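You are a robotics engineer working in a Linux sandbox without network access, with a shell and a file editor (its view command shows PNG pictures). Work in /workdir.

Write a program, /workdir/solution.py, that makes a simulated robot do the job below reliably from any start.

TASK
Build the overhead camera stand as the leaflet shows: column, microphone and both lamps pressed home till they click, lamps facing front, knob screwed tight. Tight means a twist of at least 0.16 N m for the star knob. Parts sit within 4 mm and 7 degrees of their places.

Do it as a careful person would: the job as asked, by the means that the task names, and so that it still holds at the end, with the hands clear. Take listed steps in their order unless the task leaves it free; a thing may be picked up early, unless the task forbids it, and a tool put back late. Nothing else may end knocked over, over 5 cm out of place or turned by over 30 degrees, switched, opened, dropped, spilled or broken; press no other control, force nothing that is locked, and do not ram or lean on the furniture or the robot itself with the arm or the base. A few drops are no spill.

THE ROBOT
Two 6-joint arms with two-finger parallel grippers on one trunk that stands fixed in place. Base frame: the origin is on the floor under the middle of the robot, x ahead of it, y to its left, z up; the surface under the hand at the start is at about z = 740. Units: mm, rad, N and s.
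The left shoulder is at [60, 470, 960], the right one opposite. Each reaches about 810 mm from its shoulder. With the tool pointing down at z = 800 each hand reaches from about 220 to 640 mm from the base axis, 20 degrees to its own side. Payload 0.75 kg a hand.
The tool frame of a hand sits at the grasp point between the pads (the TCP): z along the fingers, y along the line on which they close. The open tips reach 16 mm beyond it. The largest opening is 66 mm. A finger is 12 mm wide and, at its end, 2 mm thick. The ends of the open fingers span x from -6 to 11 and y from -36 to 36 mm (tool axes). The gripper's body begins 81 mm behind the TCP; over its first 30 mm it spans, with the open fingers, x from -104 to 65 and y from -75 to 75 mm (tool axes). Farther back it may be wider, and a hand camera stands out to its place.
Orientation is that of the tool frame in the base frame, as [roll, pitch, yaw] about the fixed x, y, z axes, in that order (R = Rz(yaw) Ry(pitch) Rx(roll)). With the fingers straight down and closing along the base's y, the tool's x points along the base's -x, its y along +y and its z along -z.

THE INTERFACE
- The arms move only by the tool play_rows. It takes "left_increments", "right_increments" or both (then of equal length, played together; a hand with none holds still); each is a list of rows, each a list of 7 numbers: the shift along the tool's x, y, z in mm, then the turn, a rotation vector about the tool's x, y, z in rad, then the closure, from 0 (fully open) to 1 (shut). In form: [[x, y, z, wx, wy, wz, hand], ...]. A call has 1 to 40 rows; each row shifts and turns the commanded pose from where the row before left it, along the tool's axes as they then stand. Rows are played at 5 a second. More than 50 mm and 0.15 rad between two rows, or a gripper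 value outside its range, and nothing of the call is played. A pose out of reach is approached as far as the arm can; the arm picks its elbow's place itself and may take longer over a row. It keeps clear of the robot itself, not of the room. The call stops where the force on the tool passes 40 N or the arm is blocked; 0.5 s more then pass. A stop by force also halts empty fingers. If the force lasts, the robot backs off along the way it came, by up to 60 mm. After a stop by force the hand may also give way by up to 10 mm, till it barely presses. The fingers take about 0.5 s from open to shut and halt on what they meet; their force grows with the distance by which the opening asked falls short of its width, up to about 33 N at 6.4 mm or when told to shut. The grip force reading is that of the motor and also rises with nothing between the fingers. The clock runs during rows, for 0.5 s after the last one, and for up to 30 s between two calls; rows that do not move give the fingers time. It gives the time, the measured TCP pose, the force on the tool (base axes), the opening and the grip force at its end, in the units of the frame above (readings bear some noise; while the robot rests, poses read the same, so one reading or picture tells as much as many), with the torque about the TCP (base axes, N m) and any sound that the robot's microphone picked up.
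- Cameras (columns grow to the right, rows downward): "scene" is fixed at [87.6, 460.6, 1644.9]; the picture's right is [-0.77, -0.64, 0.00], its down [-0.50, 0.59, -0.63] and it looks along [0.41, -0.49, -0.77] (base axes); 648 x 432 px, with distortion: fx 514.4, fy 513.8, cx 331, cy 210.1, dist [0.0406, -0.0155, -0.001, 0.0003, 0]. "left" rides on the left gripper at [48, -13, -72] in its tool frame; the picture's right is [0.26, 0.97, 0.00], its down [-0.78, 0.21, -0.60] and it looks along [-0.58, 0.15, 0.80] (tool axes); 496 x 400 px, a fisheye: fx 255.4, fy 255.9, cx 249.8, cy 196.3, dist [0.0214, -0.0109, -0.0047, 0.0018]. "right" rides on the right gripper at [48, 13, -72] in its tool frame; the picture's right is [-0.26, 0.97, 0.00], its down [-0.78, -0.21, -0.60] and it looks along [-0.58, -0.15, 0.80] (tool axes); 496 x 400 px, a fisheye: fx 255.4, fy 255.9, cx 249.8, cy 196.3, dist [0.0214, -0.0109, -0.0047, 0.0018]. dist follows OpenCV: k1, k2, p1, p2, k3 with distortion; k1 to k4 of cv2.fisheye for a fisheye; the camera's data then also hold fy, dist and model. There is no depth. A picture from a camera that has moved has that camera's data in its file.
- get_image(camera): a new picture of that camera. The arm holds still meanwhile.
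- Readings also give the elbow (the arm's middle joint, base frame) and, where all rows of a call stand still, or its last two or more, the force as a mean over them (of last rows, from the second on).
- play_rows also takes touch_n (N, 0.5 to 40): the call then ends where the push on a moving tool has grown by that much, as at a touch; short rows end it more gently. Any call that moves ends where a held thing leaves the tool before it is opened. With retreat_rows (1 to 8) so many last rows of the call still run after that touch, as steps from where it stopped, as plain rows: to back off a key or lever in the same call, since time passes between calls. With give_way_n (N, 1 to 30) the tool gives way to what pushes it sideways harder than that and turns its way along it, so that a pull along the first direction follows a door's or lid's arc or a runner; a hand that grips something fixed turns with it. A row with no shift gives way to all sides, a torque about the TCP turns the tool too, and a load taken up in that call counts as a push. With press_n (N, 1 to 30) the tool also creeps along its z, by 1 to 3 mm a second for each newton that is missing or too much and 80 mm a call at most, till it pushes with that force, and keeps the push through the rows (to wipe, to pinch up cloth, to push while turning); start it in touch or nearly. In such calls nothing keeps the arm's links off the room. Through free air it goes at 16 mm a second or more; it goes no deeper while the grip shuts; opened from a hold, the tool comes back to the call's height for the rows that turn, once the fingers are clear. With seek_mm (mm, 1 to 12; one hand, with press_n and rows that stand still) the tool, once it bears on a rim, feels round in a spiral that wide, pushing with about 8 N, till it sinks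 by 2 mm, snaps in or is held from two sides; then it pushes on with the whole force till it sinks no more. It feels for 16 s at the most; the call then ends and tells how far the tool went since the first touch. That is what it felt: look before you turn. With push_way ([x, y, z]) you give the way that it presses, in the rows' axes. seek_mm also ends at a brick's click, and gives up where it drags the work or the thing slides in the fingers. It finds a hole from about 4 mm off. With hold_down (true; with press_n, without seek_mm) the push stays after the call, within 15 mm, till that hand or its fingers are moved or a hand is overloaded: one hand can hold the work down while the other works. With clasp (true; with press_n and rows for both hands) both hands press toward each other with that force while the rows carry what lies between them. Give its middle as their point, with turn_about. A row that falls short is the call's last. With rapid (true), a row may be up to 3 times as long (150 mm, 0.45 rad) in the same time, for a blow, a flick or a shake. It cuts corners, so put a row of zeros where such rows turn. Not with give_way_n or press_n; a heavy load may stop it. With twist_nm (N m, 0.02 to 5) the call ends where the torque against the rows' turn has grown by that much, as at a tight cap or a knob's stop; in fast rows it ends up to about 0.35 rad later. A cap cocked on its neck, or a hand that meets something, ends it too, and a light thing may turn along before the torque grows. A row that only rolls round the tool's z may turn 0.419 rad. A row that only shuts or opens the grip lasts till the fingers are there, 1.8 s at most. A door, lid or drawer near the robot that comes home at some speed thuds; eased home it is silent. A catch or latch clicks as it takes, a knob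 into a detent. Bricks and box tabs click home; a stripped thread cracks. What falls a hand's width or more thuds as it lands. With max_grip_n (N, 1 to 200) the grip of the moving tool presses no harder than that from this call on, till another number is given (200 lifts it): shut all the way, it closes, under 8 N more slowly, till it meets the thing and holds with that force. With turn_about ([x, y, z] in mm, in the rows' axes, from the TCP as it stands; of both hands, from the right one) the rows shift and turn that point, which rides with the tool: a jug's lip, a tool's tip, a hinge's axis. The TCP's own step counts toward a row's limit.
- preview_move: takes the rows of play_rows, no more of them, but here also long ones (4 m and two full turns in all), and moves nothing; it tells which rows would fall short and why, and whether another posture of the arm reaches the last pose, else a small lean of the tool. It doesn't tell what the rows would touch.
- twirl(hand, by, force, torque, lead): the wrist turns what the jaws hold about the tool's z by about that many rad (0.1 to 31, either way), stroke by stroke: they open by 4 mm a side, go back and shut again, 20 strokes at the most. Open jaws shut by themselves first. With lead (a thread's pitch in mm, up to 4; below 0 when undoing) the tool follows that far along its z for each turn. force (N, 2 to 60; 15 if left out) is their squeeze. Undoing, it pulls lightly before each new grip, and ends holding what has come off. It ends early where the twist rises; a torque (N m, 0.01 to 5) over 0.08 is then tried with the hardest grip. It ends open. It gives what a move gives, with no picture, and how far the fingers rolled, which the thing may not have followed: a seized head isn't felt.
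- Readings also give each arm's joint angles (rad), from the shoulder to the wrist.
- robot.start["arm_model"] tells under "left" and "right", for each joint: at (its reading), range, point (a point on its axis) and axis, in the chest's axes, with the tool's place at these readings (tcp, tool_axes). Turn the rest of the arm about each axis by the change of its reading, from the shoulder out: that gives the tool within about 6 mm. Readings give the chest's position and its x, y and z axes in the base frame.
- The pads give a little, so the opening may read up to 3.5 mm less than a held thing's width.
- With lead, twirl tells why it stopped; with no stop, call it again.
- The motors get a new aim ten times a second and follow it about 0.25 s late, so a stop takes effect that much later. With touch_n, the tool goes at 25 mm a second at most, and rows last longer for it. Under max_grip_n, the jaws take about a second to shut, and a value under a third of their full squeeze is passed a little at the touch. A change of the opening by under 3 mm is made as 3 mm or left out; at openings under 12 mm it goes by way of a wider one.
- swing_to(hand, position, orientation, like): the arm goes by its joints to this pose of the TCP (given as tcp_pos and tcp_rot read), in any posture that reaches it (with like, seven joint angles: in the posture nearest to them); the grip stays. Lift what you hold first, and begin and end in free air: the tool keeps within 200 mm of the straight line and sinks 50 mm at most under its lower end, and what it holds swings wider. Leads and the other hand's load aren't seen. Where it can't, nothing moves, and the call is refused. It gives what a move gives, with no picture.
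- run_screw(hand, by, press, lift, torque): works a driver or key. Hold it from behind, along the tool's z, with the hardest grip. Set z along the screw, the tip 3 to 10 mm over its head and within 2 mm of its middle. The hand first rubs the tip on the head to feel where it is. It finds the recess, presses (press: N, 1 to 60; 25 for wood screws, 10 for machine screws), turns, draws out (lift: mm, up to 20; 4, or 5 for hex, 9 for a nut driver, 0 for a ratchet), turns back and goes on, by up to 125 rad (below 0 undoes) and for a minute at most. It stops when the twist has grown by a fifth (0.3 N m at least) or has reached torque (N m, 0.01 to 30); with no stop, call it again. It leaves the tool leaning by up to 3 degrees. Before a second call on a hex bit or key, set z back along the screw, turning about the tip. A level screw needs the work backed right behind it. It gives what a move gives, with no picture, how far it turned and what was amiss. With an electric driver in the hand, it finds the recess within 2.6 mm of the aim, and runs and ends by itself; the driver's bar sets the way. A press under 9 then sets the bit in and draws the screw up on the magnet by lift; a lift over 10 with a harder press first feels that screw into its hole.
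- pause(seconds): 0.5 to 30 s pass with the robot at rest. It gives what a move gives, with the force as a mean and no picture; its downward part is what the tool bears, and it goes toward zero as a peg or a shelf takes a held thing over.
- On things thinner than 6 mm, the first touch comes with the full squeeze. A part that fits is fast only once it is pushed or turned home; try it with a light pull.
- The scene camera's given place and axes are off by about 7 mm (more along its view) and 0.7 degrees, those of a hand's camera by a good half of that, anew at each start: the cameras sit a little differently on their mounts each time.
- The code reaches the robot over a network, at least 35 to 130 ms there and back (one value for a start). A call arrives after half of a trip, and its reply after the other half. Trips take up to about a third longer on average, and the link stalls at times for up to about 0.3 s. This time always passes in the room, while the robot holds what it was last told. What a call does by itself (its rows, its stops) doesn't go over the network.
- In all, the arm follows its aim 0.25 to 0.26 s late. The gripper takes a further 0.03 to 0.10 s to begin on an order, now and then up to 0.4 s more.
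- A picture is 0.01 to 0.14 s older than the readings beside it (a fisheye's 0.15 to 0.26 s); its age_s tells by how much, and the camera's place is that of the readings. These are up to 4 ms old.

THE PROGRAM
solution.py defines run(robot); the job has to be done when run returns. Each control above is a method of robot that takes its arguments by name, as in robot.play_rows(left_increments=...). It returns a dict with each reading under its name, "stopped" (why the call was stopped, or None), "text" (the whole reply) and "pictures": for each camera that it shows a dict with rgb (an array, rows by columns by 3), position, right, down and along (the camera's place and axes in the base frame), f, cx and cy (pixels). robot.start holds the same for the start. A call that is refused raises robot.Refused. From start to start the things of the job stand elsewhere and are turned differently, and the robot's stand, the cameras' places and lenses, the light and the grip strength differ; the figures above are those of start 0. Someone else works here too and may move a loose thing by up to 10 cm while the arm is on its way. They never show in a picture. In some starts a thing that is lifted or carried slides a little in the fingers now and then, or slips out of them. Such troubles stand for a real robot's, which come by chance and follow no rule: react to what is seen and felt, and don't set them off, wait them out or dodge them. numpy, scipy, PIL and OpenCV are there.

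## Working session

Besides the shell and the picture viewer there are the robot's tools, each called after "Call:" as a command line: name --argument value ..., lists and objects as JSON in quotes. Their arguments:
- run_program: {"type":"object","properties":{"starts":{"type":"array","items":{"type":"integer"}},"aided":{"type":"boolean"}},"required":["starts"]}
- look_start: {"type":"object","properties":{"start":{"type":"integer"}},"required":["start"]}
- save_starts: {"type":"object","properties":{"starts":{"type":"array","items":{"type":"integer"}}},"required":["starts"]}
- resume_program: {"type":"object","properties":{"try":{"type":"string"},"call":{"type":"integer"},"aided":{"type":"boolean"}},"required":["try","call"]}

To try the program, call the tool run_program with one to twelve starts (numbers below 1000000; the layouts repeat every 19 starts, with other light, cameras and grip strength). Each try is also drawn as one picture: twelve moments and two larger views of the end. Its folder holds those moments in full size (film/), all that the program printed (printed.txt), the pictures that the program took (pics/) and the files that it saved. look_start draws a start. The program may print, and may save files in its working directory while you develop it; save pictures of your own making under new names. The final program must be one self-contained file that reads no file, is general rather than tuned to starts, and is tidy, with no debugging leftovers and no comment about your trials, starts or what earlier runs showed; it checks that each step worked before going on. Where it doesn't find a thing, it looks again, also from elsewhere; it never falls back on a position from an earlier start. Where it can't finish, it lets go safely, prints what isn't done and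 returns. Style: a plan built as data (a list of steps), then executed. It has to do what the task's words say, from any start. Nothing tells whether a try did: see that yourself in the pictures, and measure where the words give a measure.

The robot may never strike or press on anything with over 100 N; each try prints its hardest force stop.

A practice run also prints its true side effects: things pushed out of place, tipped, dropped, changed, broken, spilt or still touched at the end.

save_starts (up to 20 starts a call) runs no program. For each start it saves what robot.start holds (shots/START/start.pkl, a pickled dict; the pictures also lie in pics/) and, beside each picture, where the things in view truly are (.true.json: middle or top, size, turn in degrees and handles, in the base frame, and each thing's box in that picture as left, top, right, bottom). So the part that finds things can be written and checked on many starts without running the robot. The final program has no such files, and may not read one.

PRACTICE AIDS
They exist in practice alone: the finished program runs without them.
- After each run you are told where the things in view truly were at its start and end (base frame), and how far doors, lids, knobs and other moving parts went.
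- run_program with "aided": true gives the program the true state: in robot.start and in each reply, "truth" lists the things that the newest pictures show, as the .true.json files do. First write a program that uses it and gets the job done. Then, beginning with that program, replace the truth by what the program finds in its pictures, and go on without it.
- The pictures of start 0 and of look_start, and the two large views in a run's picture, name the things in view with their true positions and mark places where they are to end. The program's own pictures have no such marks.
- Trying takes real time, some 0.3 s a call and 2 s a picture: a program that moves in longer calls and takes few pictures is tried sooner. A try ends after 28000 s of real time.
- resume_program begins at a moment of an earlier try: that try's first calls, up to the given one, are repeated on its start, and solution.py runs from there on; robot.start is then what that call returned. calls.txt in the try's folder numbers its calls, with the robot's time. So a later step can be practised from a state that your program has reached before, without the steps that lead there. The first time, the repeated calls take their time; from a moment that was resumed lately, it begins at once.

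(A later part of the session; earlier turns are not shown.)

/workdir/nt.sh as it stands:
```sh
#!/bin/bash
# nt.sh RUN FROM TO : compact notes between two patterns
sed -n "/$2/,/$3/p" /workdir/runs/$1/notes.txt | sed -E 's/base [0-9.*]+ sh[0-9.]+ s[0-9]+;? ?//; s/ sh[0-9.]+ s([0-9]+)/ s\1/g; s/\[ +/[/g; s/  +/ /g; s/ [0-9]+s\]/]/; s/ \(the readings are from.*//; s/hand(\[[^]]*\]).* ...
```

Call:
run_program --starts '[29,14,39,3,24,6,30,12,32,34,16,42]' --aided true

```text
start 29: the program ran to its end; ended at 953 s after 471 calls; force stops 0; side effects: none; picture: runs/016_start29/film.png
truly, at the start (base frame, mm): camera stand base middle [548.0, -14.0, 766.0], turned -107.0 degrees; battery pack middle [620.0, -436.0, 777.0], turned 171.0 degrees; short spacer middle [647.0, 209.0, 769.0], turned -92.0 degrees; lamp bar middle [570.0, 282.0, 779.0], turned -92.0 degrees; long spacer middle [650.0, 279.0, 778.0], turned -92.0 degrees; camera boom middle [509.0, -190.0, 781.0], turned -90.0 degrees; counterweight middle [342.0, -376.0, 757.0], turned 88.0 degrees; small camera middle [427.0, -329.0, 766.0], turned -90.0 degrees; square column middle [653.0, 349.0, 824.0], turned -92.0 degrees; little lamp middle [492.0, 330.0, 776.0], turned -92.0 degrees; little lamp middle [488.0, 240.0, 776.0], turned -92.0 degrees; star knob middle [497.0, -270.0, 771.0], turned -90.0 degrees; microphone middle [515.0, -333.0, 768.0], turned 163.0 degrees; boom parts board middle [502.0, -270.0, 753.0], turned -90.0 degrees; leaflet middle [828.0, -260.0, 873.0], turned -103.0 degrees
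truly, at the end (base frame, mm): camera stand base middle [379.0, 44.0, 766.0], turned -91.0 degrees; battery pack middle [334.0, -4.0, 795.0], turned -89.0 degrees; short spacer middle [400.0, 44.0, 803.0], turned 179.0 degrees; lamp bar middle [399.0, 44.0, 827.0], turned -90.0 degrees; long spacer middle [399.0, 44.0, 860.0], turned 178.0 degrees; camera boom middle [370.0, 45.0, 895.0], turned -92.0 degrees; counterweight middle [459.0, 41.0, 904.0], turned -100.0 degrees; small camera middle [287.0, 48.0, 893.0], turned -92.0 degrees; little lamp middle [400.0, 122.0, 844.0], turned -90.0 degrees; little lamp middle [399.0, -34.0, 844.0], turned -90.0 degrees; star knob middle [399.0, 44.0, 920.0], turned -85.0 degrees; microphone middle [344.0, 46.0, 915.0], turned -59.0 degrees; boom parts board middle [502.0, -269.0, 753.0], turned -90.0 degrees; column parts board middle [565.0, 282.0, 753.0], turned -92.0 degrees
All is done.

start 14: the program ran to its end; ended at 1062 s after 530 calls; force stops 2, the hardest at 41 N; side effects: none; picture: runs/016_start14/film.png
truly, at the start (base frame, mm): camera stand base middle [550.0, -35.0, 766.0], turned -95.0 degrees; battery pack middle [615.0, -437.0, 777.0], turned -51.0 degrees; short spacer middle [642.0, 189.0, 769.0], turned -92.0 degrees; lamp bar middle [563.0, 261.0, 779.0], turned -92.0 degrees; long spacer middle [643.0, 259.0, 778.0], turned -92.0 degrees; camera boom middle [521.0, -190.0, 781.0], turned -90.0 degrees; counterweight middle [603.0, -282.0, 770.0], turned -104.0 degrees; small camera middle [440.0, -330.0, 766.0], turned -90.0 degrees; square column middle [645.0, 329.0, 824.0], turned -92.0 degrees; little lamp middle [485.0, 308.0, 776.0], turned -92.0 degrees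; little lamp middle [482.0, 218.0, 776.0], turned -92.0 degrees; star knob middle [510.0, -270.0, 771.0], turned -90.0 degrees; microphone middle [524.0, -333.0, 768.0], turned 178.0 degrees; column parts board middle [558.0, 261.0, 753.0], turned -92.0 degrees; boom parts board middle [515.0, -270.0, 753.0], turned -90.0 degrees
truly, at the end (base frame, mm): camera stand base middle [385.0, -47.0, 766.0], turned -92.0 degrees; battery pack middle [339.0, -93.0, 795.0], turned 88.0 degrees; short spacer middle [406.0, -48.0, 803.0], turned 178.0 degrees; lamp bar middle [406.0, -48.0, 827.0], turned -92.0 degrees; long spacer middle [406.0, -48.0, 860.0], turned 178.0 degrees; camera boom middle [377.0, -47.0, 895.0], turned -92.0 degrees; counterweight middle [465.0, -51.0, 904.0], turned -110.0 degrees; small camera middle [294.0, -44.0, 893.0], turned -92.0 degrees; square column middle [405.0, -48.0, 838.0], turned 178.0 degrees; little lamp middle [409.0, 30.0, 844.0], turned -90.0 degrees; little lamp middle [403.0, -126.0, 844.0], turned -93.0 degrees; star knob middle [405.0, -48.0, 920.0], turned -72.0 degrees; microphone middle [351.0, -46.0, 914.0], turned 125.0 degrees; boom parts board middle [514.0, -270.0, 753.0], turned -90.0 degrees; column parts board middle [558.0, 261.0, 753.0], turned -92.0 degrees
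All is done.

start 39: the program ran to its end; ended at 1135 s after 573 calls; force stops 0; side effects: none; picture: runs/016_start39/film.png
truly, at the start (base frame, mm): camera stand base middle [544.0, -27.0, 766.0], turned -80.0 degrees; battery pack middle [610.0, -341.0, 781.0], turned -91.0 degrees; short spacer middle [639.0, 212.0, 769.0], turned -84.0 degrees; lamp bar middle [552.0, 274.0, 779.0], turned -84.0 degrees; long spacer middle [632.0, 282.0, 778.0], turned -84.0 degrees; camera boom middle [534.0, -190.0, 781.0], turned -91.0 degrees; counterweight middle [359.0, -348.0, 752.0], turned -3.0 degrees; small camera middle [450.0, -328.0, 766.0], turned -91.0 degrees; square column middle [625.0, 351.0, 824.0], turned -84.0 degrees; little lamp middle [468.0, 310.0, 776.0], turned -84.0 degrees; little lamp middle [477.0, 221.0, 776.0], turned -84.0 degrees; star knob middle [521.0, -269.0, 771.0], turned -91.0 degrees; microphone middle [530.0, -344.0, 781.0], turned -91.0 degrees; boom parts board middle [526.0, -269.0, 753.0], turned -91.0 degrees; column parts board middle [547.0, 273.0, 753.0], turned -84.0 degrees
truly, at the end (base frame, mm): camera stand base middle [401.0, -56.0, 766.0], turned -96.0 degrees; battery pack middle [351.0, -98.0, 795.0], turned -95.0 degrees; short spacer middle [421.0, -58.0, 803.0], turned 174.0 degrees; lamp bar middle [421.0, -58.0, 827.0], turned -96.0 degrees; long spacer middle [421.0, -58.0, 860.0], turned 173.0 degrees; camera boom middle [392.0, -55.0, 895.0], turned -97.0 degrees; counterweight middle [480.0, -65.0, 905.0], turned 42.0 degrees; small camera middle [309.0, -45.0, 892.0], turned -97.0 degrees; square column middle [421.0, -58.0, 838.0], turned 173.0 degrees; little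 lamp middle [430.0, 19.0, 844.0], turned -96.0 degrees; little lamp middle [412.0, -136.0, 844.0], turned -96.0 degrees; star knob middle [421.0, -58.0, 920.0], turned -75.0 degrees; microphone middle [366.0, -52.0, 914.0], turned -52.0 degrees; boom parts board middle [525.0, -270.0, 753.0], turned -91.0 degrees; column parts board middle [548.0, 272.0, 753.0], turned -84.0 degrees
Trouble: lamp bar the lamp bar slipped out
Trouble: camera the camera slipped out
All is done.

start 3: the program ran to its end; ended at 911 s after 467 calls; force stops 0; side effects: none; picture: runs/016_start3/film.png
truly, at the start (base frame, mm): camera stand base middle [503.0, 17.0, 766.0], turned -90.0 degrees; battery pack middle [528.0, -388.0, 777.0], turned 151.0 degrees; short spacer middle [550.0, 210.0, 769.0], turned -90.0 degrees; lamp bar middle [470.0, 280.0, 779.0], turned -90.0 degrees; long spacer middle [623.0, 417.0, 760.0], turned -61.0 degrees; camera boom middle [471.0, -140.0, 781.0], turned -90.0 degrees; counterweight middle [528.0, -293.0, 770.0], turned -63.0 degrees; small camera middle [390.0, -280.0, 766.0], turned -90.0 degrees; square column middle [550.0, 350.0, 824.0], turned -90.0 degrees; little lamp middle [390.0, 325.0, 776.0], turned -90.0 degrees; little lamp middle [390.0, 235.0, 776.0], turned -90.0 degrees; star knob middle [460.0, -220.0, 771.0], turned -90.0 degrees; microphone middle [470.0, -295.0, 781.0], turned -90.0 degrees; boom parts board middle [465.0, -220.0, 753.0], turned -90.0 degrees; column parts board middle [465.0, 280.0, 753.0], turned -90.0 degrees
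truly, at the end (base frame, mm): camera stand base middle [346.0, 34.0, 766.0], turned -89.0 degrees; battery pack middle [303.0, -14.0, 795.0], turned -89.0 degrees; lamp bar middle [366.0, 35.0, 827.0], turned -89.0 degrees; long spacer middle [367.0, 35.0, 860.0], turned -179.0 degrees; camera boom middle [337.0, 34.0, 895.0], turned -89.0 degrees; counterweight middle [426.0, 35.0, 904.0], turned -27.0 degrees; small camera middle [255.0, 32.0, 892.0], turned -89.0 degrees; little lamp middle [365.0, 113.0, 844.0], turned -88.0 degrees; little lamp middle [368.0, -43.0, 844.0], turned -88.0 degrees; star knob middle [366.0, 35.0, 920.0], turned -68.0 degrees; microphone middle [311.0, 33.0, 914.0], turned -62.0 degrees; column parts board middle [465.0, 280.0, 753.0], turned -90.0 degrees; boom parts board middle [465.0, -220.0, 753.0], turned -90.0 degrees; blue drape middle [665.0, 613.0, 758.0], its own corners [[631.0, 626.0, 741.0], [566.0, 553.0, 759.0], [724.0, 601.0, 741.0], [685.0, 697.0, 741.0]], 28% lying open
All is done.

start 24: the program ran to its end; ended at 997 s after 490 calls; force stops 0; side effects: none; picture: runs/016_start24/film.png
truly, at the start (base frame, mm): camera stand base middle [479.0, -48.0, 766.0], turned -92.0 degrees; battery pack middle [513.0, -431.0, 777.0], turned 66.0 degrees; short spacer middle [548.0, 164.0, 769.0], turned -91.0 degrees; lamp bar middle [469.0, 235.0, 779.0], turned -91.0 degrees; long spacer middle [549.0, 234.0, 778.0], turned -91.0 degrees; camera boom middle [421.0, -190.0, 781.0], turned -90.0 degrees; counterweight middle [507.0, -317.0, 770.0], turned -178.0 degrees; small camera middle [340.0, -330.0, 766.0], turned -90.0 degrees; square column middle [550.0, 304.0, 824.0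], turned -91.0 degrees; little lamp middle [389.0, 281.0, 776.0], turned -91.0 degrees; little lamp middle [388.0, 191.0, 776.0], turned -91.0 degrees; star knob middle [410.0, -270.0, 771.0], turned -90.0 degrees; microphone middle [435.0, -331.0, 768.0], turned -73.0 degrees; boom parts board middle [415.0, -270.0, 753.0], turned -90.0 degrees; column parts board middle [464.0, 235.0, 753.0], turned -91.0 degrees; leaflet middle [735.0, -283.0, 873.0], turned -82.0 degrees
truly, at the end (base frame, mm): camera stand base middle [339.0, -37.0, 766.0], turned -90.0 degrees; battery pack middle [294.0, -84.0, 795.0], turned 91.0 degrees; lamp bar middle [359.0, -36.0, 827.0], turned -90.0 degrees; long spacer middle [359.0, -36.0, 860.0], turned -180.0 degrees; camera boom middle [330.0, -37.0, 894.0], turned -90.0 degrees; counterweight middle [418.0, -36.0, 905.0], turned -162.0 degrees; small camera middle [246.0, -36.0, 891.0], turned -90.0 degrees; square column middle [359.0, -36.0, 838.0], turned 180.0 degrees; little lamp middle [359.0, 42.0, 844.0], turned -90.0 degrees; little lamp middle [359.0, -114.0, 844.0], turned -90.0 degrees; star knob middle [359.0, -36.0, 920.0], turned -56.0 degrees; microphone middle [303.0, -37.0, 914.0], turned -98.0 degrees; boom parts board middle [415.0, -270.0, 753.0], turned -90.0 degrees; blue drape middle [615.0, 563.0, 758.0], its own corners [[581.0, 576.0, 741.0], [516.0, 503.0, 759.0], [674.0, 551.0, 741.0], [635.0, 647.0, 741.0]], 28% lying open; column parts board middle [464.0, 235.0, 753.0], turned -91.0 degrees
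All is done.

start 6: the program ran to its end; ended at 918 s after 473 calls; force stops 0; side effects: none; picture: runs/016_start6/film.png
truly, at the start (base frame, mm): camera stand base middle [523.0, -67.0, 766.0], turned -95.0 degrees; battery pack middle [481.0, -488.0, 777.0], turned -2.0 degrees; short spacer middle [562.0, 121.0, 769.0], turned -102.0 degrees; lamp bar middle [498.0, 206.0, 779.0], turned -102.0 degrees; long spacer middle [577.0, 190.0, 778.0], turned -102.0 degrees; camera boom middle [471.0, -240.0, 781.0], turned -90.0 degrees; counterweight middle [564.0, -473.0, 752.0], turned 131.0 degrees; small camera middle [390.0, -380.0, 766.0], turned -90.0 degrees; square column middle [591.0, 258.0, 824.0], turned -102.0 degrees; little lamp middle [429.0, 266.0, 776.0], turned -102.0 degrees; little lamp middle [411.0, 178.0, 776.0], turned -102.0 degrees; star knob middle [460.0, -320.0, 771.0], turned -90.0 degrees; microphone middle [483.0, -387.0, 768.0], turned 115.0 degrees; column parts board middle [493.0, 207.0, 753.0], turned -102.0 degrees; boom parts board middle [465.0, -320.0, 753.0], turned -90.0 degrees
truly, at the end (base frame, mm): camera stand base middle [358.0, -48.0, 766.0], turned -99.0 degrees; battery pack middle [307.0, -87.0, 795.0], turned 81.0 degrees; short spacer middle [378.0, -51.0, 803.0], turned 170.0 degrees; lamp bar middle [379.0, -51.0, 827.0], turned -100.0 degrees; long spacer middle [378.0, -51.0, 860.0], turned 170.0 degrees; camera boom middle [350.0, -46.0, 895.0], turned -100.0 degrees; counterweight middle [437.0, -61.0, 905.0], turned 88.0 degrees; small camera middle [268.0, -31.0, 892.0], turned -100.0 degrees; square column middle [378.0, -51.0, 838.0], turned 170.0 degrees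; little lamp middle [392.0, 26.0, 844.0], turned -100.0 degrees; little lamp middle [365.0, -128.0, 844.0], turned -100.0 degrees; star knob middle [378.0, -51.0, 920.0], turned -65.0 degrees; microphone middle [324.0, -42.0, 914.0], turned -74.0 degrees; boom parts board middle [464.0, -320.0, 753.0], turned -90.0 degrees; blue drape middle [664.0, 514.0, 758.0], its own corners [[631.0, 527.0, 741.0], [566.0, 453.0, 759.0], [724.0, 502.0, 741.0], [684.0, 597.0, 741.0]], 28% lying open; column parts board middle [493.0, 207.0, 753.0], turned -102.0 degrees
All is done.

start 30: the program ran to its end; ended at 914 s after 467 calls; force stops 0; side effects: none; picture: runs/016_start30/film.png
truly, at the start (base frame, mm): camera stand base middle [478.0, 73.0, 766.0], turned -102.0 degrees; battery pack middle [414.0, -337.0, 777.0], turned 6.0 degrees; short spacer middle [543.0, 314.0, 769.0], turned -82.0 degrees; lamp bar middle [454.0, 372.0, 779.0], turned -82.0 degrees; long spacer middle [533.0, 383.0, 778.0], turned -82.0 degrees; camera boom middle [421.0, -90.0, 781.0], turned -90.0 degrees; counterweight middle [343.0, -313.0, 760.0], turned 123.0 degrees; small camera middle [340.0, -230.0, 766.0], turned -90.0 degrees; square column middle [523.0, 453.0, 824.0], turned -82.0 degrees; little lamp middle [369.0, 405.0, 776.0], turned -82.0 degrees; little lamp middle [381.0, 316.0, 776.0], turned -82.0 degrees; star knob middle [410.0, -170.0, 771.0], turned -90.0 degrees; microphone middle [420.0, -245.0, 781.0], turned -90.0 degrees; boom parts board middle [415.0, -170.0, 753.0], turned -90.0 degrees; column parts board middle [449.0, 371.0, 753.0], turned -82.0 degrees; leaflet middle [677.0, -262.0, 873.0], turned -95.0 degrees
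truly, at the end (base frame, mm): camera stand base middle [319.0, 77.0, 766.0], turned -93.0 degrees; battery pack middle [273.0, 31.0, 795.0], turned 87.0 degrees; short spacer middle [339.0, 76.0, 803.0], turned 178.0 degrees; lamp bar middle [339.0, 76.0, 827.0], turned -92.0 degrees; long spacer middle [339.0, 76.0, 860.0], turned 177.0 degrees; camera boom middle [310.0, 77.0, 895.0], turned -93.0 degrees; counterweight middle [398.0, 73.0, 904.0], turned -75.0 degrees; small camera middle [228.0, 82.0, 893.0], turned -93.0 degrees; little lamp middle [343.0, 154.0, 844.0], turned -93.0 degrees; little lamp middle [336.0, -2.0, 844.0], turned -93.0 degrees; star knob middle [339.0, 76.0, 920.0], turned -27.0 degrees; microphone middle [284.0, 79.0, 914.0], turned -63.0 degrees; column parts board middle [449.0, 371.0, 753.0], turned -82.0 degrees; blue drape middle [614.0, 664.0, 758.0], its own corners [[581.0, 677.0, 741.0], [516.0, 603.0, 759.0], [674.0, 652.0, 741.0], [634.0, 747.0, 741.0]], 28% lying open; boom parts board middle [415.0, -170.0, 753.0], turned -90.0 degrees
All is done.

start 12: the program ran to its end; ended at 886 s after 451 calls; force stops 0; side effects: none; picture: runs/016_start12/film.png
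truly, at the start (base frame, mm): camera stand base middle [478.0, 91.0, 766.0], turned -81.0 degrees; battery pack middle [500.0, -240.0, 781.0], turned -90.0 degrees; short spacer middle [515.0, 297.0, 769.0], turned -85.0 degrees; lamp bar middle [430.0, 360.0, 779.0], turned -85.0 degrees; long spacer middle [509.0, 367.0, 778.0], turned -85.0 degrees; camera boom middle [421.0, -90.0, 781.0], turned -90.0 degrees; counterweight middle [459.0, -339.0, 752.0], turned -123.0 degrees; small camera middle [340.0, -230.0, 766.0], turned -90.0 degrees; square column middle [503.0, 437.0, 824.0], turned -85.0 degrees; little lamp middle [346.0, 398.0, 776.0], turned -85.0 degrees; little lamp middle [354.0, 308.0, 776.0], turned -85.0 degrees; star knob middle [410.0, -170.0, 771.0], turned -90.0 degrees; microphone middle [436.0, -248.0, 768.0], turned -84.0 degrees; boom parts board middle [415.0, -170.0, 753.0], turned -90.0 degrees; column parts board middle [425.0, 360.0, 753.0], turned -85.0 degrees; leaflet middle [692.0, -209.0, 873.0], turned -90.0 degrees
truly, at the end (base frame, mm): camera stand base middle [311.0, 67.0, 766.0], turned -89.0 degrees; battery pack middle [266.0, 19.0, 795.0], turned -90.0 degrees; lamp bar middle [331.0, 68.0, 827.0], turned -90.0 degrees; long spacer middle [331.0, 68.0, 860.0], turned 179.0 degrees; camera boom middle [302.0, 68.0, 895.0], turned -91.0 degrees; counterweight middle [391.0, 67.0, 904.0], turned -108.0 degrees; small camera middle [219.0, 69.0, 892.0], turned -90.0 degrees; little lamp middle [331.0, 146.0, 844.0], turned -90.0 degrees; little lamp middle [332.0, -10.0, 844.0], turned -90.0 degrees; star knob middle [331.0, 68.0, 920.0], turned -98.0 degrees; microphone middle [276.0, 68.0, 914.0], turned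 -111.0 degrees; column parts board middle [424.0, 360.0, 753.0], turned -85.0 degrees; blue drape middle [615.0, 663.0, 758.0], its own corners [[581.0, 676.0, 741.0], [516.0, 603.0, 759.0], [674.0, 651.0, 741.0], [635.0, 747.0, 741.0]], 28% lying open; boom parts board middle [414.0, -170.0, 753.0], turned -90.0 degrees
All is done.

start 32: the program ran to its end; ended at 887 s after 454 calls; force stops 0; side effects: none; picture: runs/016_start32/film.png
truly, at the start (base frame, mm): camera stand base middle [467.0, 69.0, 766.0], turned -83.0 degrees; battery pack middle [453.0, -338.0, 777.0], turned -122.0 degrees; short spacer middle [525.0, 289.0, 769.0], turned -98.0 degrees; lamp bar middle [455.0, 369.0, 779.0], turned -98.0 degrees; long spacer middle [535.0, 358.0, 778.0], turned -98.0 degrees; camera boom middle [421.0, -90.0, 781.0], turned -90.0 degrees; counterweight middle [350.0, -327.0, 752.0], turned -150.0 degrees; small camera middle [340.0, -230.0, 766.0], turned -90.0 degrees; square column middle [544.0, 427.0, 824.0], turned -98.0 degrees; little lamp middle [382.0, 424.0, 776.0], turned -98.0 degrees; little lamp middle [370.0, 335.0, 776.0], turned -98.0 degrees; star knob middle [410.0, -170.0, 771.0], turned -90.0 degrees; microphone middle [438.0, -214.0, 768.0], turned -4.0 degrees; column parts board middle [450.0, 369.0, 753.0], turned -98.0 degrees; boom parts board middle [415.0, -170.0, 753.0], turned -90.0 degrees
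truly, at the end (base frame, mm): camera stand base middle [294.0, 63.0, 766.0], turned -90.0 degrees; battery pack middle [248.0, 15.0, 795.0], turned -90.0 degrees; short spacer middle [314.0, 63.0, 803.0], turned 180.0 degrees; lamp bar middle [314.0, 63.0, 827.0], turned -90.0 degrees; long spacer middle [314.0, 63.0, 860.0], turned 180.0 degrees; camera boom middle [285.0, 63.0, 895.0], turned -91.0 degrees; counterweight middle [373.0, 62.0, 905.0], turned -166.0 degrees; small camera middle [202.0, 64.0, 892.0], turned -92.0 degrees; little lamp middle [315.0, 141.0, 844.0], turned -90.0 degrees; little lamp middle [314.0, -15.0, 844.0], turned -90.0 degrees; star knob middle [314.0, 63.0, 920.0], turned -86.0 degrees; microphone middle [259.0, 64.0, 914.0], turned 168.0 degrees; column parts board middle [450.0, 369.0, 753.0], turned -98.0 degrees; blue drape middle [615.0, 663.0, 758.0], its own corners [[581.0, 676.0, 741.0], [516.0, 603.0, 759.0], [674.0, 651.0, 741.0], [635.0, 747.0, 741.0]], 28% lying open; boom parts board middle [414.0, -171.0, 753.0], turned -90.0 degrees
All is done.

start 34: the program ran to its end; ended at 1428 s after 626 calls; force stops 1, the hardest at 40 N; side effects: none; picture: runs/016_start34/film.png
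truly, at the start (base frame, mm): camera stand base middle [528.0, -15.0, 766.0], turned -97.0 degrees; battery pack middle [550.0, -340.0, 781.0], turned -90.0 degrees; short spacer middle [586.0, 185.0, 769.0], turned -86.0 degrees; lamp bar middle [501.0, 250.0, 779.0], turned -86.0 degrees; long spacer middle [581.0, 255.0, 778.0], turned -86.0 degrees; camera boom middle [471.0, -190.0, 781.0], turned -90.0 degrees; counterweight middle [445.0, -439.0, 752.0], turned -15.0 degrees; small camera middle [390.0, -330.0, 766.0], turned -90.0 degrees; square column middle [577.0, 325.0, 824.0], turned -86.0 degrees; little lamp middle [419.0, 290.0, 776.0], turned -86.0 degrees; little lamp middle [424.0, 200.0, 776.0], turned -86.0 degrees; star knob middle [460.0, -270.0, 771.0], turned -90.0 degrees; microphone middle [470.0, -345.0, 781.0], turned -90.0 degrees; boom parts board middle [465.0, -270.0, 753.0], turned -90.0 degrees; column parts board middle [496.0, 250.0, 753.0], turned -86.0 degrees; leaflet middle [755.0, -318.0, 873.0], turned -100.0 degrees
truly, at the end (base frame, mm): camera stand base middle [337.0, -11.0, 766.0], turned -111.0 degrees; battery pack middle [279.0, -41.0, 795.0], turned -110.0 degrees; short spacer middle [356.0, -19.0, 803.0], turned 159.0 degrees; lamp bar middle [356.0, -18.0, 827.0], turned -112.0 degrees; long spacer middle [356.0, -18.0, 860.0], turned 158.0 degrees; camera boom middle [329.0, -7.0, 895.0], turned -113.0 degrees; counterweight middle [411.0, -42.0, 904.0], turned -13.0 degrees; small camera middle [390.0, -330.0, 766.0], turned -90.0 degrees; little lamp middle [385.0, 54.0, 844.0], turned -112.0 degrees; little lamp middle [327.0, -91.0, 844.0], turned -112.0 degrees; star knob middle [356.0, -18.0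, 920.0], turned -89.0 degrees; microphone middle [306.0, 3.0, 915.0], turned -52.0 degrees; boom parts board middle [465.0, -270.0, 753.0], turned -90.0 degrees; blue drape middle [665.0, 563.0, 758.0], its own corners [[631.0, 576.0, 741.0], [566.0, 503.0, 759.0], [724.0, 551.0, 741.0], [685.0, 647.0, 741.0]], 28% lying open; column parts board middle [496.0, 250.0, 753.0], turned -86.0 degrees
Trouble: camera the camera slipped out
Trouble: camera the camera cannot be gripped
Trouble: camera the left arm was stopped
Trouble: camera the camera cannot be gripped
Trouble: camera there is no clear way
Trouble: camera there is no clear way
Not done: fit the camera

start 16: the program ran to its end; ended at 967 s after 480 calls; force stops 0; side effects: none; picture: runs/016_start16/film.png
truly, at the start (base frame, mm): camera stand base middle [493.0, -111.0, 766.0], turned -97.0 degrees; battery pack middle [307.0, -413.0, 777.0], turned -40.0 degrees; short spacer middle [576.0, 102.0, 769.0], turned -91.0 degrees; lamp bar middle [497.0, 173.0, 779.0], turned -91.0 degrees; long spacer middle [577.0, 172.0, 778.0], turned -91.0 degrees; camera boom middle [471.0, -290.0, 781.0], turned -90.0 degrees; counterweight middle [518.0, -377.0, 770.0], turned -122.0 degrees; small camera middle [390.0, -430.0, 766.0], turned -90.0 degrees; square column middle [578.0, 242.0, 824.0], turned -91.0 degrees; little lamp middle [418.0, 219.0, 776.0], turned -91.0 degrees; little lamp middle [417.0, 129.0, 776.0], turned -91.0 degrees; star knob middle [460.0, -370.0, 771.0], turned -90.0 degrees; microphone middle [462.0, -436.0, 768.0], turned 149.0 degrees; boom parts board middle [465.0, -370.0, 753.0], turned -90.0 degrees; leaflet middle [760.0, -332.0, 873.0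], turned -93.0 degrees; column parts board middle [492.0, 173.0, 753.0], turned -91.0 degrees
truly, at the end (base frame, mm): camera stand base middle [344.0, -72.0, 766.0], turned -97.0 degrees; battery pack middle [294.0, -114.0, 795.0], turned 84.0 degrees; short spacer middle [364.0, -74.0, 803.0], turned 173.0 degrees; lamp bar middle [364.0, -74.0, 827.0], turned -97.0 degrees; long spacer middle [364.0, -74.0, 860.0], turned 173.0 degrees; camera boom middle [335.0, -71.0, 895.0], turned -96.0 degrees; counterweight middle [424.0, -80.0, 904.0], turned -89.0 degrees; small camera middle [252.0, -63.0, 893.0], turned -96.0 degrees; square column middle [364.0, -74.0, 838.0], turned 173.0 degrees; little lamp middle [373.0, 4.0, 844.0], turned -98.0 degrees; little lamp middle [354.0, -151.0, 844.0], turned -97.0 degrees; star knob middle [364.0, -74.0, 920.0], turned -47.0 degrees; microphone middle [309.0, -68.0, 914.0], turned 172.0 degrees; boom parts board middle [465.0, -370.0, 753.0], turned -90.0 degrees; blue drape middle [665.0, 463.0, 758.0], its own corners [[631.0, 476.0, 741.0], [566.0, 403.0, 759.0], [724.0, 451.0, 741.0], [685.0, 547.0, 741.0]], 28% lying open
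All is done.

start 42: the program ran to its end; ended at 939 s after 475 calls; force stops 0; side effects: none; picture: runs/016_start42/film.png
truly, at the start (base frame, mm): camera stand base middle [510.0, -80.0, 766.0], turned -83.0 degrees; battery pack middle [550.0, -390.0, 781.0], turned -90.0 degrees; short spacer middle [568.0, 126.0, 769.0], turned -83.0 degrees; lamp bar middle [481.0, 186.0, 779.0], turned -83.0 degrees; long spacer middle [560.0, 196.0, 778.0], turned -83.0 degrees; camera boom middle [471.0, -240.0, 781.0], turned -90.0 degrees; counterweight middle [514.0, -463.0, 760.0], turned 107.0 degrees; small camera middle [390.0, -380.0, 766.0], turned -90.0 degrees; square column middle [552.0, 265.0, 824.0], turned -83.0 degrees; little lamp middle [396.0, 222.0, 776.0], turned -83.0 degrees; little lamp middle [406.0, 132.0, 776.0], turned -83.0 degrees; star knob middle [460.0, -320.0, 771.0], turned -90.0 degrees; microphone middle [450.0, -364.0, 768.0], turned 173.0 degrees; column parts board middle [476.0, 186.0, 753.0], turned -83.0 degrees; boom parts board middle [465.0, -320.0, 753.0], turned -90.0 degrees
truly, at the end (base frame, mm): camera stand base middle [349.0, -73.0, 766.0], turned -89.0 degrees; battery pack middle [305.0, -123.0, 795.0], turned -89.0 degrees; short spacer middle [370.0, -73.0, 803.0], turned -179.0 degrees; lamp bar middle [370.0, -73.0, 827.0], turned -89.0 degrees; long spacer middle [370.0, -73.0, 860.0], turned -179.0 degrees; camera boom middle [340.0, -73.0, 895.0], turned -89.0 degrees; counterweight middle [429.0, -73.0, 904.0], turned -139.0 degrees; small camera middle [257.0, -75.0, 893.0], turned -90.0 degrees; square column middle [369.0, -73.0, 838.0], turned -179.0 degrees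; little lamp middle [368.0, 5.0, 844.0], turned -90.0 degrees; little lamp middle [371.0, -151.0, 844.0], turned -89.0 degrees; star knob middle [369.0, -73.0, 920.0], turned -85.0 degrees; microphone middle [314.0, -73.0, 914.0], turned 171.0 degrees; boom parts board middle [465.0, -320.0, 753.0], turned -90.0 degrees; blue drape middle [665.0, 513.0, 758.0], its own corners [[631.0, 526.0, 741.0], [566.0, 453.0, 759.0], [724.0, 501.0, 741.0], [685.0, 597.0, 741.0]], 28% lying open; column parts board middle [476.0, 186.0, 753.0], turned -83.0 degrees
All is done.
```

```bash
cd /workdir; cd exp; python3 summ.py 016
```

```text
start12 fit column@74(53s stir2 err2.6)
start14 press column@120(47s stop2); fit short spacer@145(63s bel1 err20.6); fit right lamp@236(117s took2); fit long spacer@292(58s stand0.26 err19.5); fit boom@321(54s stand0.48)
start16 fit right lamp@199(100s took2)
start24 find base@0(66s search1); fit left lamp@164(65s search1); fit right lamp@206(111s took2)
start29 fit microphone@408(69s conf0.49)
start3 fit knob@285(37s conf0.41); fit microphone@408(40s conf0.47)
start30 fit long spacer@222(45s conf0.47); fit microphone@393(70s stir3)
start32 fit battery@52(41s err2.2)
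start34 fit right lamp@206(112s took2); fit camera@484(22s stop1 thud1 left1 TROUBLE:the camera slipped out ); fit camera@494(176s search3 TROUBLE:the camera cannot be gripped ); fit camera@538(102s search2 stop1 TROUBLE:the left arm was stopped ); fit camera@577(49s search1 bel1 stand0.11 TROUBLE:the camera cannot be gripped ); fit camera@595(81s search1 bel4 stand0.12 TROUBLE:there is no clear way )
start39 fit battery@79(47s stir2); fit lamp bar@166(20s stop1 left1 TROUBLE:the lamp bar slipped out ); fit lamp bar@176(61s search1); fit right lamp@238(107s took2); fit camera@534(16s stop1 left1 TROUBLE:the camera slipped out ); fit camera@542(58s search1)
start42 fit column@76(63s stir4 err3.2); fit right lamp@197(98s took2); fit counterweight@394(47s err2.4)
start6 
```

```bash
cd /workdir; for s in 29 14 3 34; do echo == $s; grep -h " roll " runs/016_start$s/notes.txt | tail -5 | cut -c1-160; done; grep -l "crack" runs/016_*/notes.txt; grep -oh "heard: .*" runs/016_*/notes.txt | cut -c1-80 | sort | uniq -c | sort -rn | head
```

```text
== 29
[350 701s]    roll True 0.1 q6 2.09 w35.0 [393.6  45.7 930.4] Tz 0.04 (922.0, 43.0)
[354 712s]    roll True 0.1 q6 2.09 w33.8 [394.   45.9 928.1] Tz 0.04 (921.0, 164.0)
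[358 723s]    roll False 0.1 q6 2.08 w33.4 [393.8  45.7 926.8] Tz -0.04 (920.0, -70.0)
[371 748s]    roll False 0.25 q6 -0.49 w34.2 [394.9  45.8 937.1] Tz 0.0 (920.0, -82.0)
[376 754s]    roll False 0.25 q6 -0.67 w34.2 [395.2  45.6 938.5] Tz -0.3 (920.0, -84.0)
== 14
[418 857s]    roll True 0.1 q6 2.09 w33.5 [413.2 -51.9 926. ] Tz 0.03 (921.0, -170.0)
[422 867s]    roll True 0.1 q6 2.08 w33.2 [413.3 -52.3 924.8] Tz 0.04 (920.0, -50.0)
[426 875s]    roll False 0.1 q6 -1.91 w33.2 [411.  -50.6 924.8] Tz -0.27 (920.0, -65.0)
[440 900s]    roll False 0.25 q6 -0.62 w34.2 [413.4 -51.2 938.9] Tz -0.33 (920.0, -70.0)
[445 906s]    roll False 0.25 q6 -0.69 w33.8 [413.6 -50.7 941.7] Tz -0.33 (920.0, -72.0)
== 3
[353 693s]    roll True 0.1 q6 2.09 w33.0 [364.5  37.3 926.1] Tz 0.06 (921.0, -160.0)
[357 704s]    roll True 0.1 q6 2.09 w33.0 [365.5  37.7 925.5] Tz 0.05 (920.0, -35.0)
[361 712s]    roll False 0.1 q6 -1.67 w32.6 [365.1  37.4 924.2] Tz -0.24 (920.0, -61.0)
[374 735s]    roll False 0.25 q6 -0.62 w33.7 [366.9  37.1 941.3] Tz -0.02 (920.0, -65.0)
[379 741s]    roll False 0.25 q6 -0.66 w33.7 [367.2  37.  942.1] Tz -0.29 (920.0, -68.0)
== 34
[380 798s]    roll False 0.1 q6 -1.81 w32.2 [367.4 -44.9 922.8] Tz -0.07 (921.0, 161.0)
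[393 829s]    roll True 0.25 q6 0.69 w34.5 [376.8 -49.8 935.4] Tz 0.04 (921.0, 82.0)
[406 853s]    roll False 0.1 q6 0.61 w34.8 [376.1 -50.5 934.1] Tz -0.19 (920.0, -68.0)
[420 876s]    roll False 0.25 q6 -0.54 w34.2 [376.5 -50.2 935.2] Tz -0.08 (920.0, -76.0)
[425 882s]    roll False 0.25 q6 -0.66 w34.3 [376.9 -48.2 937.7] Tz -0.34 (920.0, -79.0)
     47 heard: snap
      1 heard: thud stopped in row 14 (right hand): the held thing left the tool; the co
      1 heard: snap stopped in row 8 (right hand): the force on the tool passed its limi
```

```bash
cd /workdir; for s in 14 34 6; do echo == $s; grep -h " roll " runs/016_start$s/notes.txt | head -12 | cut -c1-160 | awk '{$2="";$3="";print}'; done; grep -n "PAD\b.*=\|TIP\b.*=" src/e_parts.py src/b_shape.py | head -3; ./nt.sh 016_start34 '== do_fit camera' 'END' 200 | head -90
```

```text
== 14
[380   True 0.1 q6 2.09 w34.8 [411.9 -48.8 941.5] Tz 0.05 (927.0, 61.0)
[384   True 0.1 q6 2.09 w34.8 [412.7 -49.8 935.8] Tz 0.07 (926.0, -178.0)
[388   True 0.1 q6 2.09 w33.2 [412.4 -50.5 931.5] Tz 0.06 (925.0, -56.0)
[392   True 0.1 q6 2.09 w33.8 [413.7 -51.6 930.8] Tz 0.05 (924.0, 67.0)
[396   True 0.1 q6 2.09 w33.8 [413.4 -51.2 929.9] Tz 0.05 (923.0, -173.0)
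[410   True 0.1 q6 2.09 w34.8 [411.9 -49.9 938.5] Tz 0.08 (923.0, -53.0)
[414   True 0.1 q6 2.08 w33.5 [413.7 -52.2 928.1] Tz 0.04 (922.0, 70.0)
[418   True 0.1 q6 2.09 w33.5 [413.2 -51.9 926. ] Tz 0.03 (921.0, -170.0)
[422   True 0.1 q6 2.08 w33.2 [413.3 -52.3 924.8] Tz 0.04 (920.0, -50.0)
[426   False 0.1 q6 -1.91 w33.2 [411. -50.6 924.8] Tz -0.27 (920.0, -65.0)
[440   False 0.25 q6 -0.62 w34.2 [413.4 -51.2 938.9] Tz -0.33 (920.0, -70.0)
[445   False 0.25 q6 -0.69 w33.8 [413.6 -50.7 941.7] Tz -0.33 (920.0, -72.0)
== 34
[339   True 0.1 q6 2.09 w34.8 [367.4 -35.7 939.7] Tz 0.02 (927.0, 62.0)
[343   True 0.1 q6 2.09 w33.7 [368.3 -37.1 932.9] Tz 0.02 (926.0, -178.0)
[347   True 0.1 q6 2.08 w33.0 [368.6 -37.2 930.8] Tz 0.06 (925.0, -58.0)
[351   True 0.1 q6 2.08 w32.8 [371.4 -41.6 929. ] Tz 0.09 (924.0, 65.0)
[355   True 0.1 q6 2.08 w32.8 [374.1 -46.6 927.8] Tz 0.07 (923.0, -176.0)
[368   True 0.1 q6 2.08 w34.7 [373.4 -44.6 936.1] Tz 0.02 (923.0, -57.0)
[372   True 0.1 q6 2.08 w32.8 [375.7 -48.7 926.5] Tz 0.02 (922.0, 65.0)
[376   True 0.1 q6 2.08 w32.2 [377.9 -53.1 923.6] Tz 0.06 (921.0, -177.0)
[380   False 0.1 q6 -1.81 w32.2 [367.4 -44.9 922.8] Tz -0.07 (921.0, 161.0)
[393   True 0.25 q6 0.69 w34.5 [376.8 -49.8 935.4] Tz 0.04 (921.0, 82.0)
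[406   False 0.1 q6 0.61 w34.8 [376.1 -50.5 934.1] Tz -0.19 (920.0, -68.0)
[420   False 0.25 q6 -0.54 w34.2 [376.5 -50.2 935.2] Tz -0.08 (920.0, -76.0)
== 6
[299   True 0.1 q6 2.09 w34.9 [370.3 -36.9 940.5] Tz 0.03 (927.0, 61.0)
[303   True 0.1 q6 2.09 w34.7 [370.9 -37.5 935.7] Tz 0.06 (926.0, -180.0)
[307   True 0.1 q6 2.09 w33.7 [372.4 -39.8 931.9] Tz 0.06 (925.0, -57.0)
[311   True 0.1 q6 2.09 w33.8 [373.2 -41.3 931.3] Tz 0.08 (924.0, 63.0)
[315   True 0.1 q6 2.08 w33.7 [374.3 -42.7 929.7] Tz 0.06 (923.0, -178.0)
[328   True 0.1 q6 2.09 w34.7 [374. -42.3 937.5] Tz 0.06 (922.0, -58.0)
[332   True 0.1 q6 2.09 w33.8 [376.3 -45.8 928.4] Tz 0.04 (922.0, 59.0)
[336   True 0.1 q6 2.09 w32.8 [379.7 -51.5 925.9] Tz 0.11 (921.0, 174.0)
[340   False 0.1 q6 -0.87 w32.9 [378. -45.1 925.3] Tz -0.02 (921.0, 159.0)
[353   True 0.25 q6 0.70 w34.4 [378.9 -51.5 935.7] Tz 0.03 (921.0, 79.0)
[366   False 0.1 q6 0.28 w34.7 [379.8 -51.4 932.6] Tz -0.13 (920.0, -47.0)
[379   False 0.25 q6 -0.45 w34.2 [379.6 -51.2 936.8] Tz -0.03 (920.0, -61.0)
src/e_parts.py:125:PAD, TIP = np.array([3.0, 0, 9]), np.array([3.0, 0, 16])
[484] == do_fit camera cpu 96
[486] look r stand 0.71; camera 0.90*0.92 s0
[489] look r stand 0.62; camera 0.88*0.90 s1
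[491] took camera right cost 1.2 w42 c[0. 0. 23.5] open58 lean 0/0 read w41.2 [393.6 -328.2 758.6] t0.2 y-89.9
[492] do_fit short [0.8 0.4 1.5] F [-0.5 -0.3 -3.3]
[493] look r stand 0.69; camera 0.78*0.86 s0 h[2.9 0. 9.1]
[494] < play_rows heard: thud stopped in row 14 (right hand): the held thing left the tool; the commanded pose is now the measured one
[494] TROUBLE the camera slipped out 
[494] == recover cpu 99
[494] == do_fit camera cpu 99
[494] SEARCH camera
[498] look r stand 0.78
[500] look r 
[500] choose camera 0.35 [244.8 -193.5 770.9] t90.6 y-73.6
[502] look r stand 0.67; camera NONE
[504] look r stand 0.78; camera NONE
[506] look r stand 0.77; camera NONE
[508] look r stand 0.74; camera NONE
[511] look l stand 0.71; camera NONE
[514] < play_rows right hand out of reach, approached as far as the arm can: row 1 (row 1: the arm would meet the robot's body; short by 4.0 mm and 0.0 rad)
[515] look r stand 0.72; camera NONE
[515] SEARCH camera
[517] look r stand 0.63
[520] look l stand 0.80
[520] choose camera 0.35 [244.1 -39.7 761. ] t90.0 y80.0
[522] look l stand 0.82; camera NONE
[524] look l stand 0.80; camera NONE
[527] look r stand 0.74; camera NONE
[530] look l stand 0.77; camera NONE
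[533] look r stand 0.76; camera 0.97*0.88 s2
[533] SEARCH camera
[535] look r stand 0.78
[538] look l stand 0.75
[538] choose camera 0.47 [270.8 -153.7 776. ] t99.8 y4.9
[538] TROUBLE the camera cannot be gripped 
[538] == recover cpu 118
[538] == do_fit camera cpu 118
[541] look r stand 0.76; camera NONE
[543] look r stand 0.80; camera NONE
[545] look r stand 0.67; camera NONE
[548] look r stand 0.74; camera NONE
[550] look r stand 0.71; camera NONE
[551] < play_rows right hand out of reach, approached as far as the arm can: row 17 (row 17: the arm would meet the robot's body; short by 4.0 mm and 0.035 rad)
[552] < play_rows right hand out of reach, approached as far as the arm can: row 14 (row 14: the arm would meet the robot's body; short by 4.0 mm and 0.0 rad)
[553] look r stand 0.65; camera NONE
[553] SEARCH camera
[555] look r stand 0.65
[556] < play_rows right hand out of reach, approached as far as the arm can: row 1 (row 1: joint 5 at its end (1 is at the shoulder); short by 6.0 mm and 0.07 rad)
[557] look r stand 0.67
[557] choose camera 0.47 [205.7 -138. 747.2] t89.7 y1.3
[558] < play_rows right hand out of reach, approached as far as the arm can: row 1 (row 1: joint 5 at its end (1 is at the shoulder); short by 8.0 mm and 0.122 rad)
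[560] look r stand 0.67; camera 0.51*0.96 s1
[561] < play_rows right hand out of reach, approached as far as the arm can: row 1 (row 1: joint 5 at its end (1 is at the shoulder); short by 22.0 mm and 0.14 rad)
[563] look r stand 0.67; camera 0.52*0.96 s1
[564] < play_rows right hand out of reach, approached as far as the arm can: row 1 (row 1: joint 5 at its end (1 is at the shoulder); short by 21.0 mm and 0.14 rad)
[566] look r stand 0.66; camera 0.51*0.96 s0
[567] < play_rows right hand out of reach, approached as far as the arm can: row 1 (row 1: joint 5 at its end (1 is at the shoulder); short by 21.0 mm and 0.14 rad)
[569] look r stand 0.67; camera 0.50*0.96 s0
[570] < play_rows right hand out of reach, approached as far as the arm can: row 1 (row 1: joint 5 at its end (1 is at the shoulder); short by 22.0 mm and 0.14 rad)
[572] look r stand 0.68; camera 0.50*0.96 s0
[572] SEARCH camera
[573] < play_rows right hand out of reach, approached as far as the arm can: row 1 (row 1: joint 5 at its end (1 is at the shoulder); short by 22.0 mm and 0.14 rad)
[575] < play_rows stopped in row 26 (left hand): the force on the tool passed its limit at 40 N
[575] go short [-94.1 -43.6 -13.2] F [0.5 -0. -0.1]
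[575] TROUBLE the left arm was stopped 
[575] == recover cpu 145
[576] < play_rows right hand out of reach, approached as far as the arm can: row 2 (row 2: joint 5 at its end (1 is at the shoulder); short by 20.0 mm and 0.14 rad)
[577] == do_fit camera cpu 145
[580] look l stand 0.11 BELIED; camera NONE
[583] look r stand 0.63; camera NONE
[585] look r stand 0.65; camera NONE
[587] look r stand 0.65; camera NONE
[588] < play_rows right hand out of reach, approached as far as the arm can: row 14 (row 14: the arm would meet the robot's body; short by 3.0 mm and 0.07 rad)
[589] look r stand 0.62; camera NONE
[589] SEARCH camera
[591] look r stand 0.83
[592] < play_rows right hand out of reach, approached as far as the arm can: row 2 (row 2: joint 5 at its end (1 is at the shoulder); short by 5.0 mm and 0.07 rad)
[593] look r stand 0.82
[593] choose camera 0.34 [212.5 -221.1 740. ] t0.0 y0.0
[593] TROUBLE the camera cannot be gripped 
[593] == recover cpu 153
[594] < play_rows right hand out of reach, approached as far as the arm can: row 1 (row 1: joint 5 at its end (1 is at the shoulder); short by 13.0 mm and 0.122 rad)
[595] == do_fit camera cpu 153
[596] < play_rows right hand out of reach, approached as far as the arm can: row 34 (row 34: the arm would meet the robot's body; short by 4.0 mm and 0.0 rad)
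[597] look r camera NONE
[599] look r BELIED; camera NONE
[603] look l stand 0.12 BELIED; camera NONE
[607] look r BELIED; camera NONE
[608] < play_rows right hand out of reach, approached as far as the arm can: row 24 (row 24: the arm would meet the robot's body; short by 4.0 mm and 0.087 rad)
[610] look r BELIED; camera NONE
```

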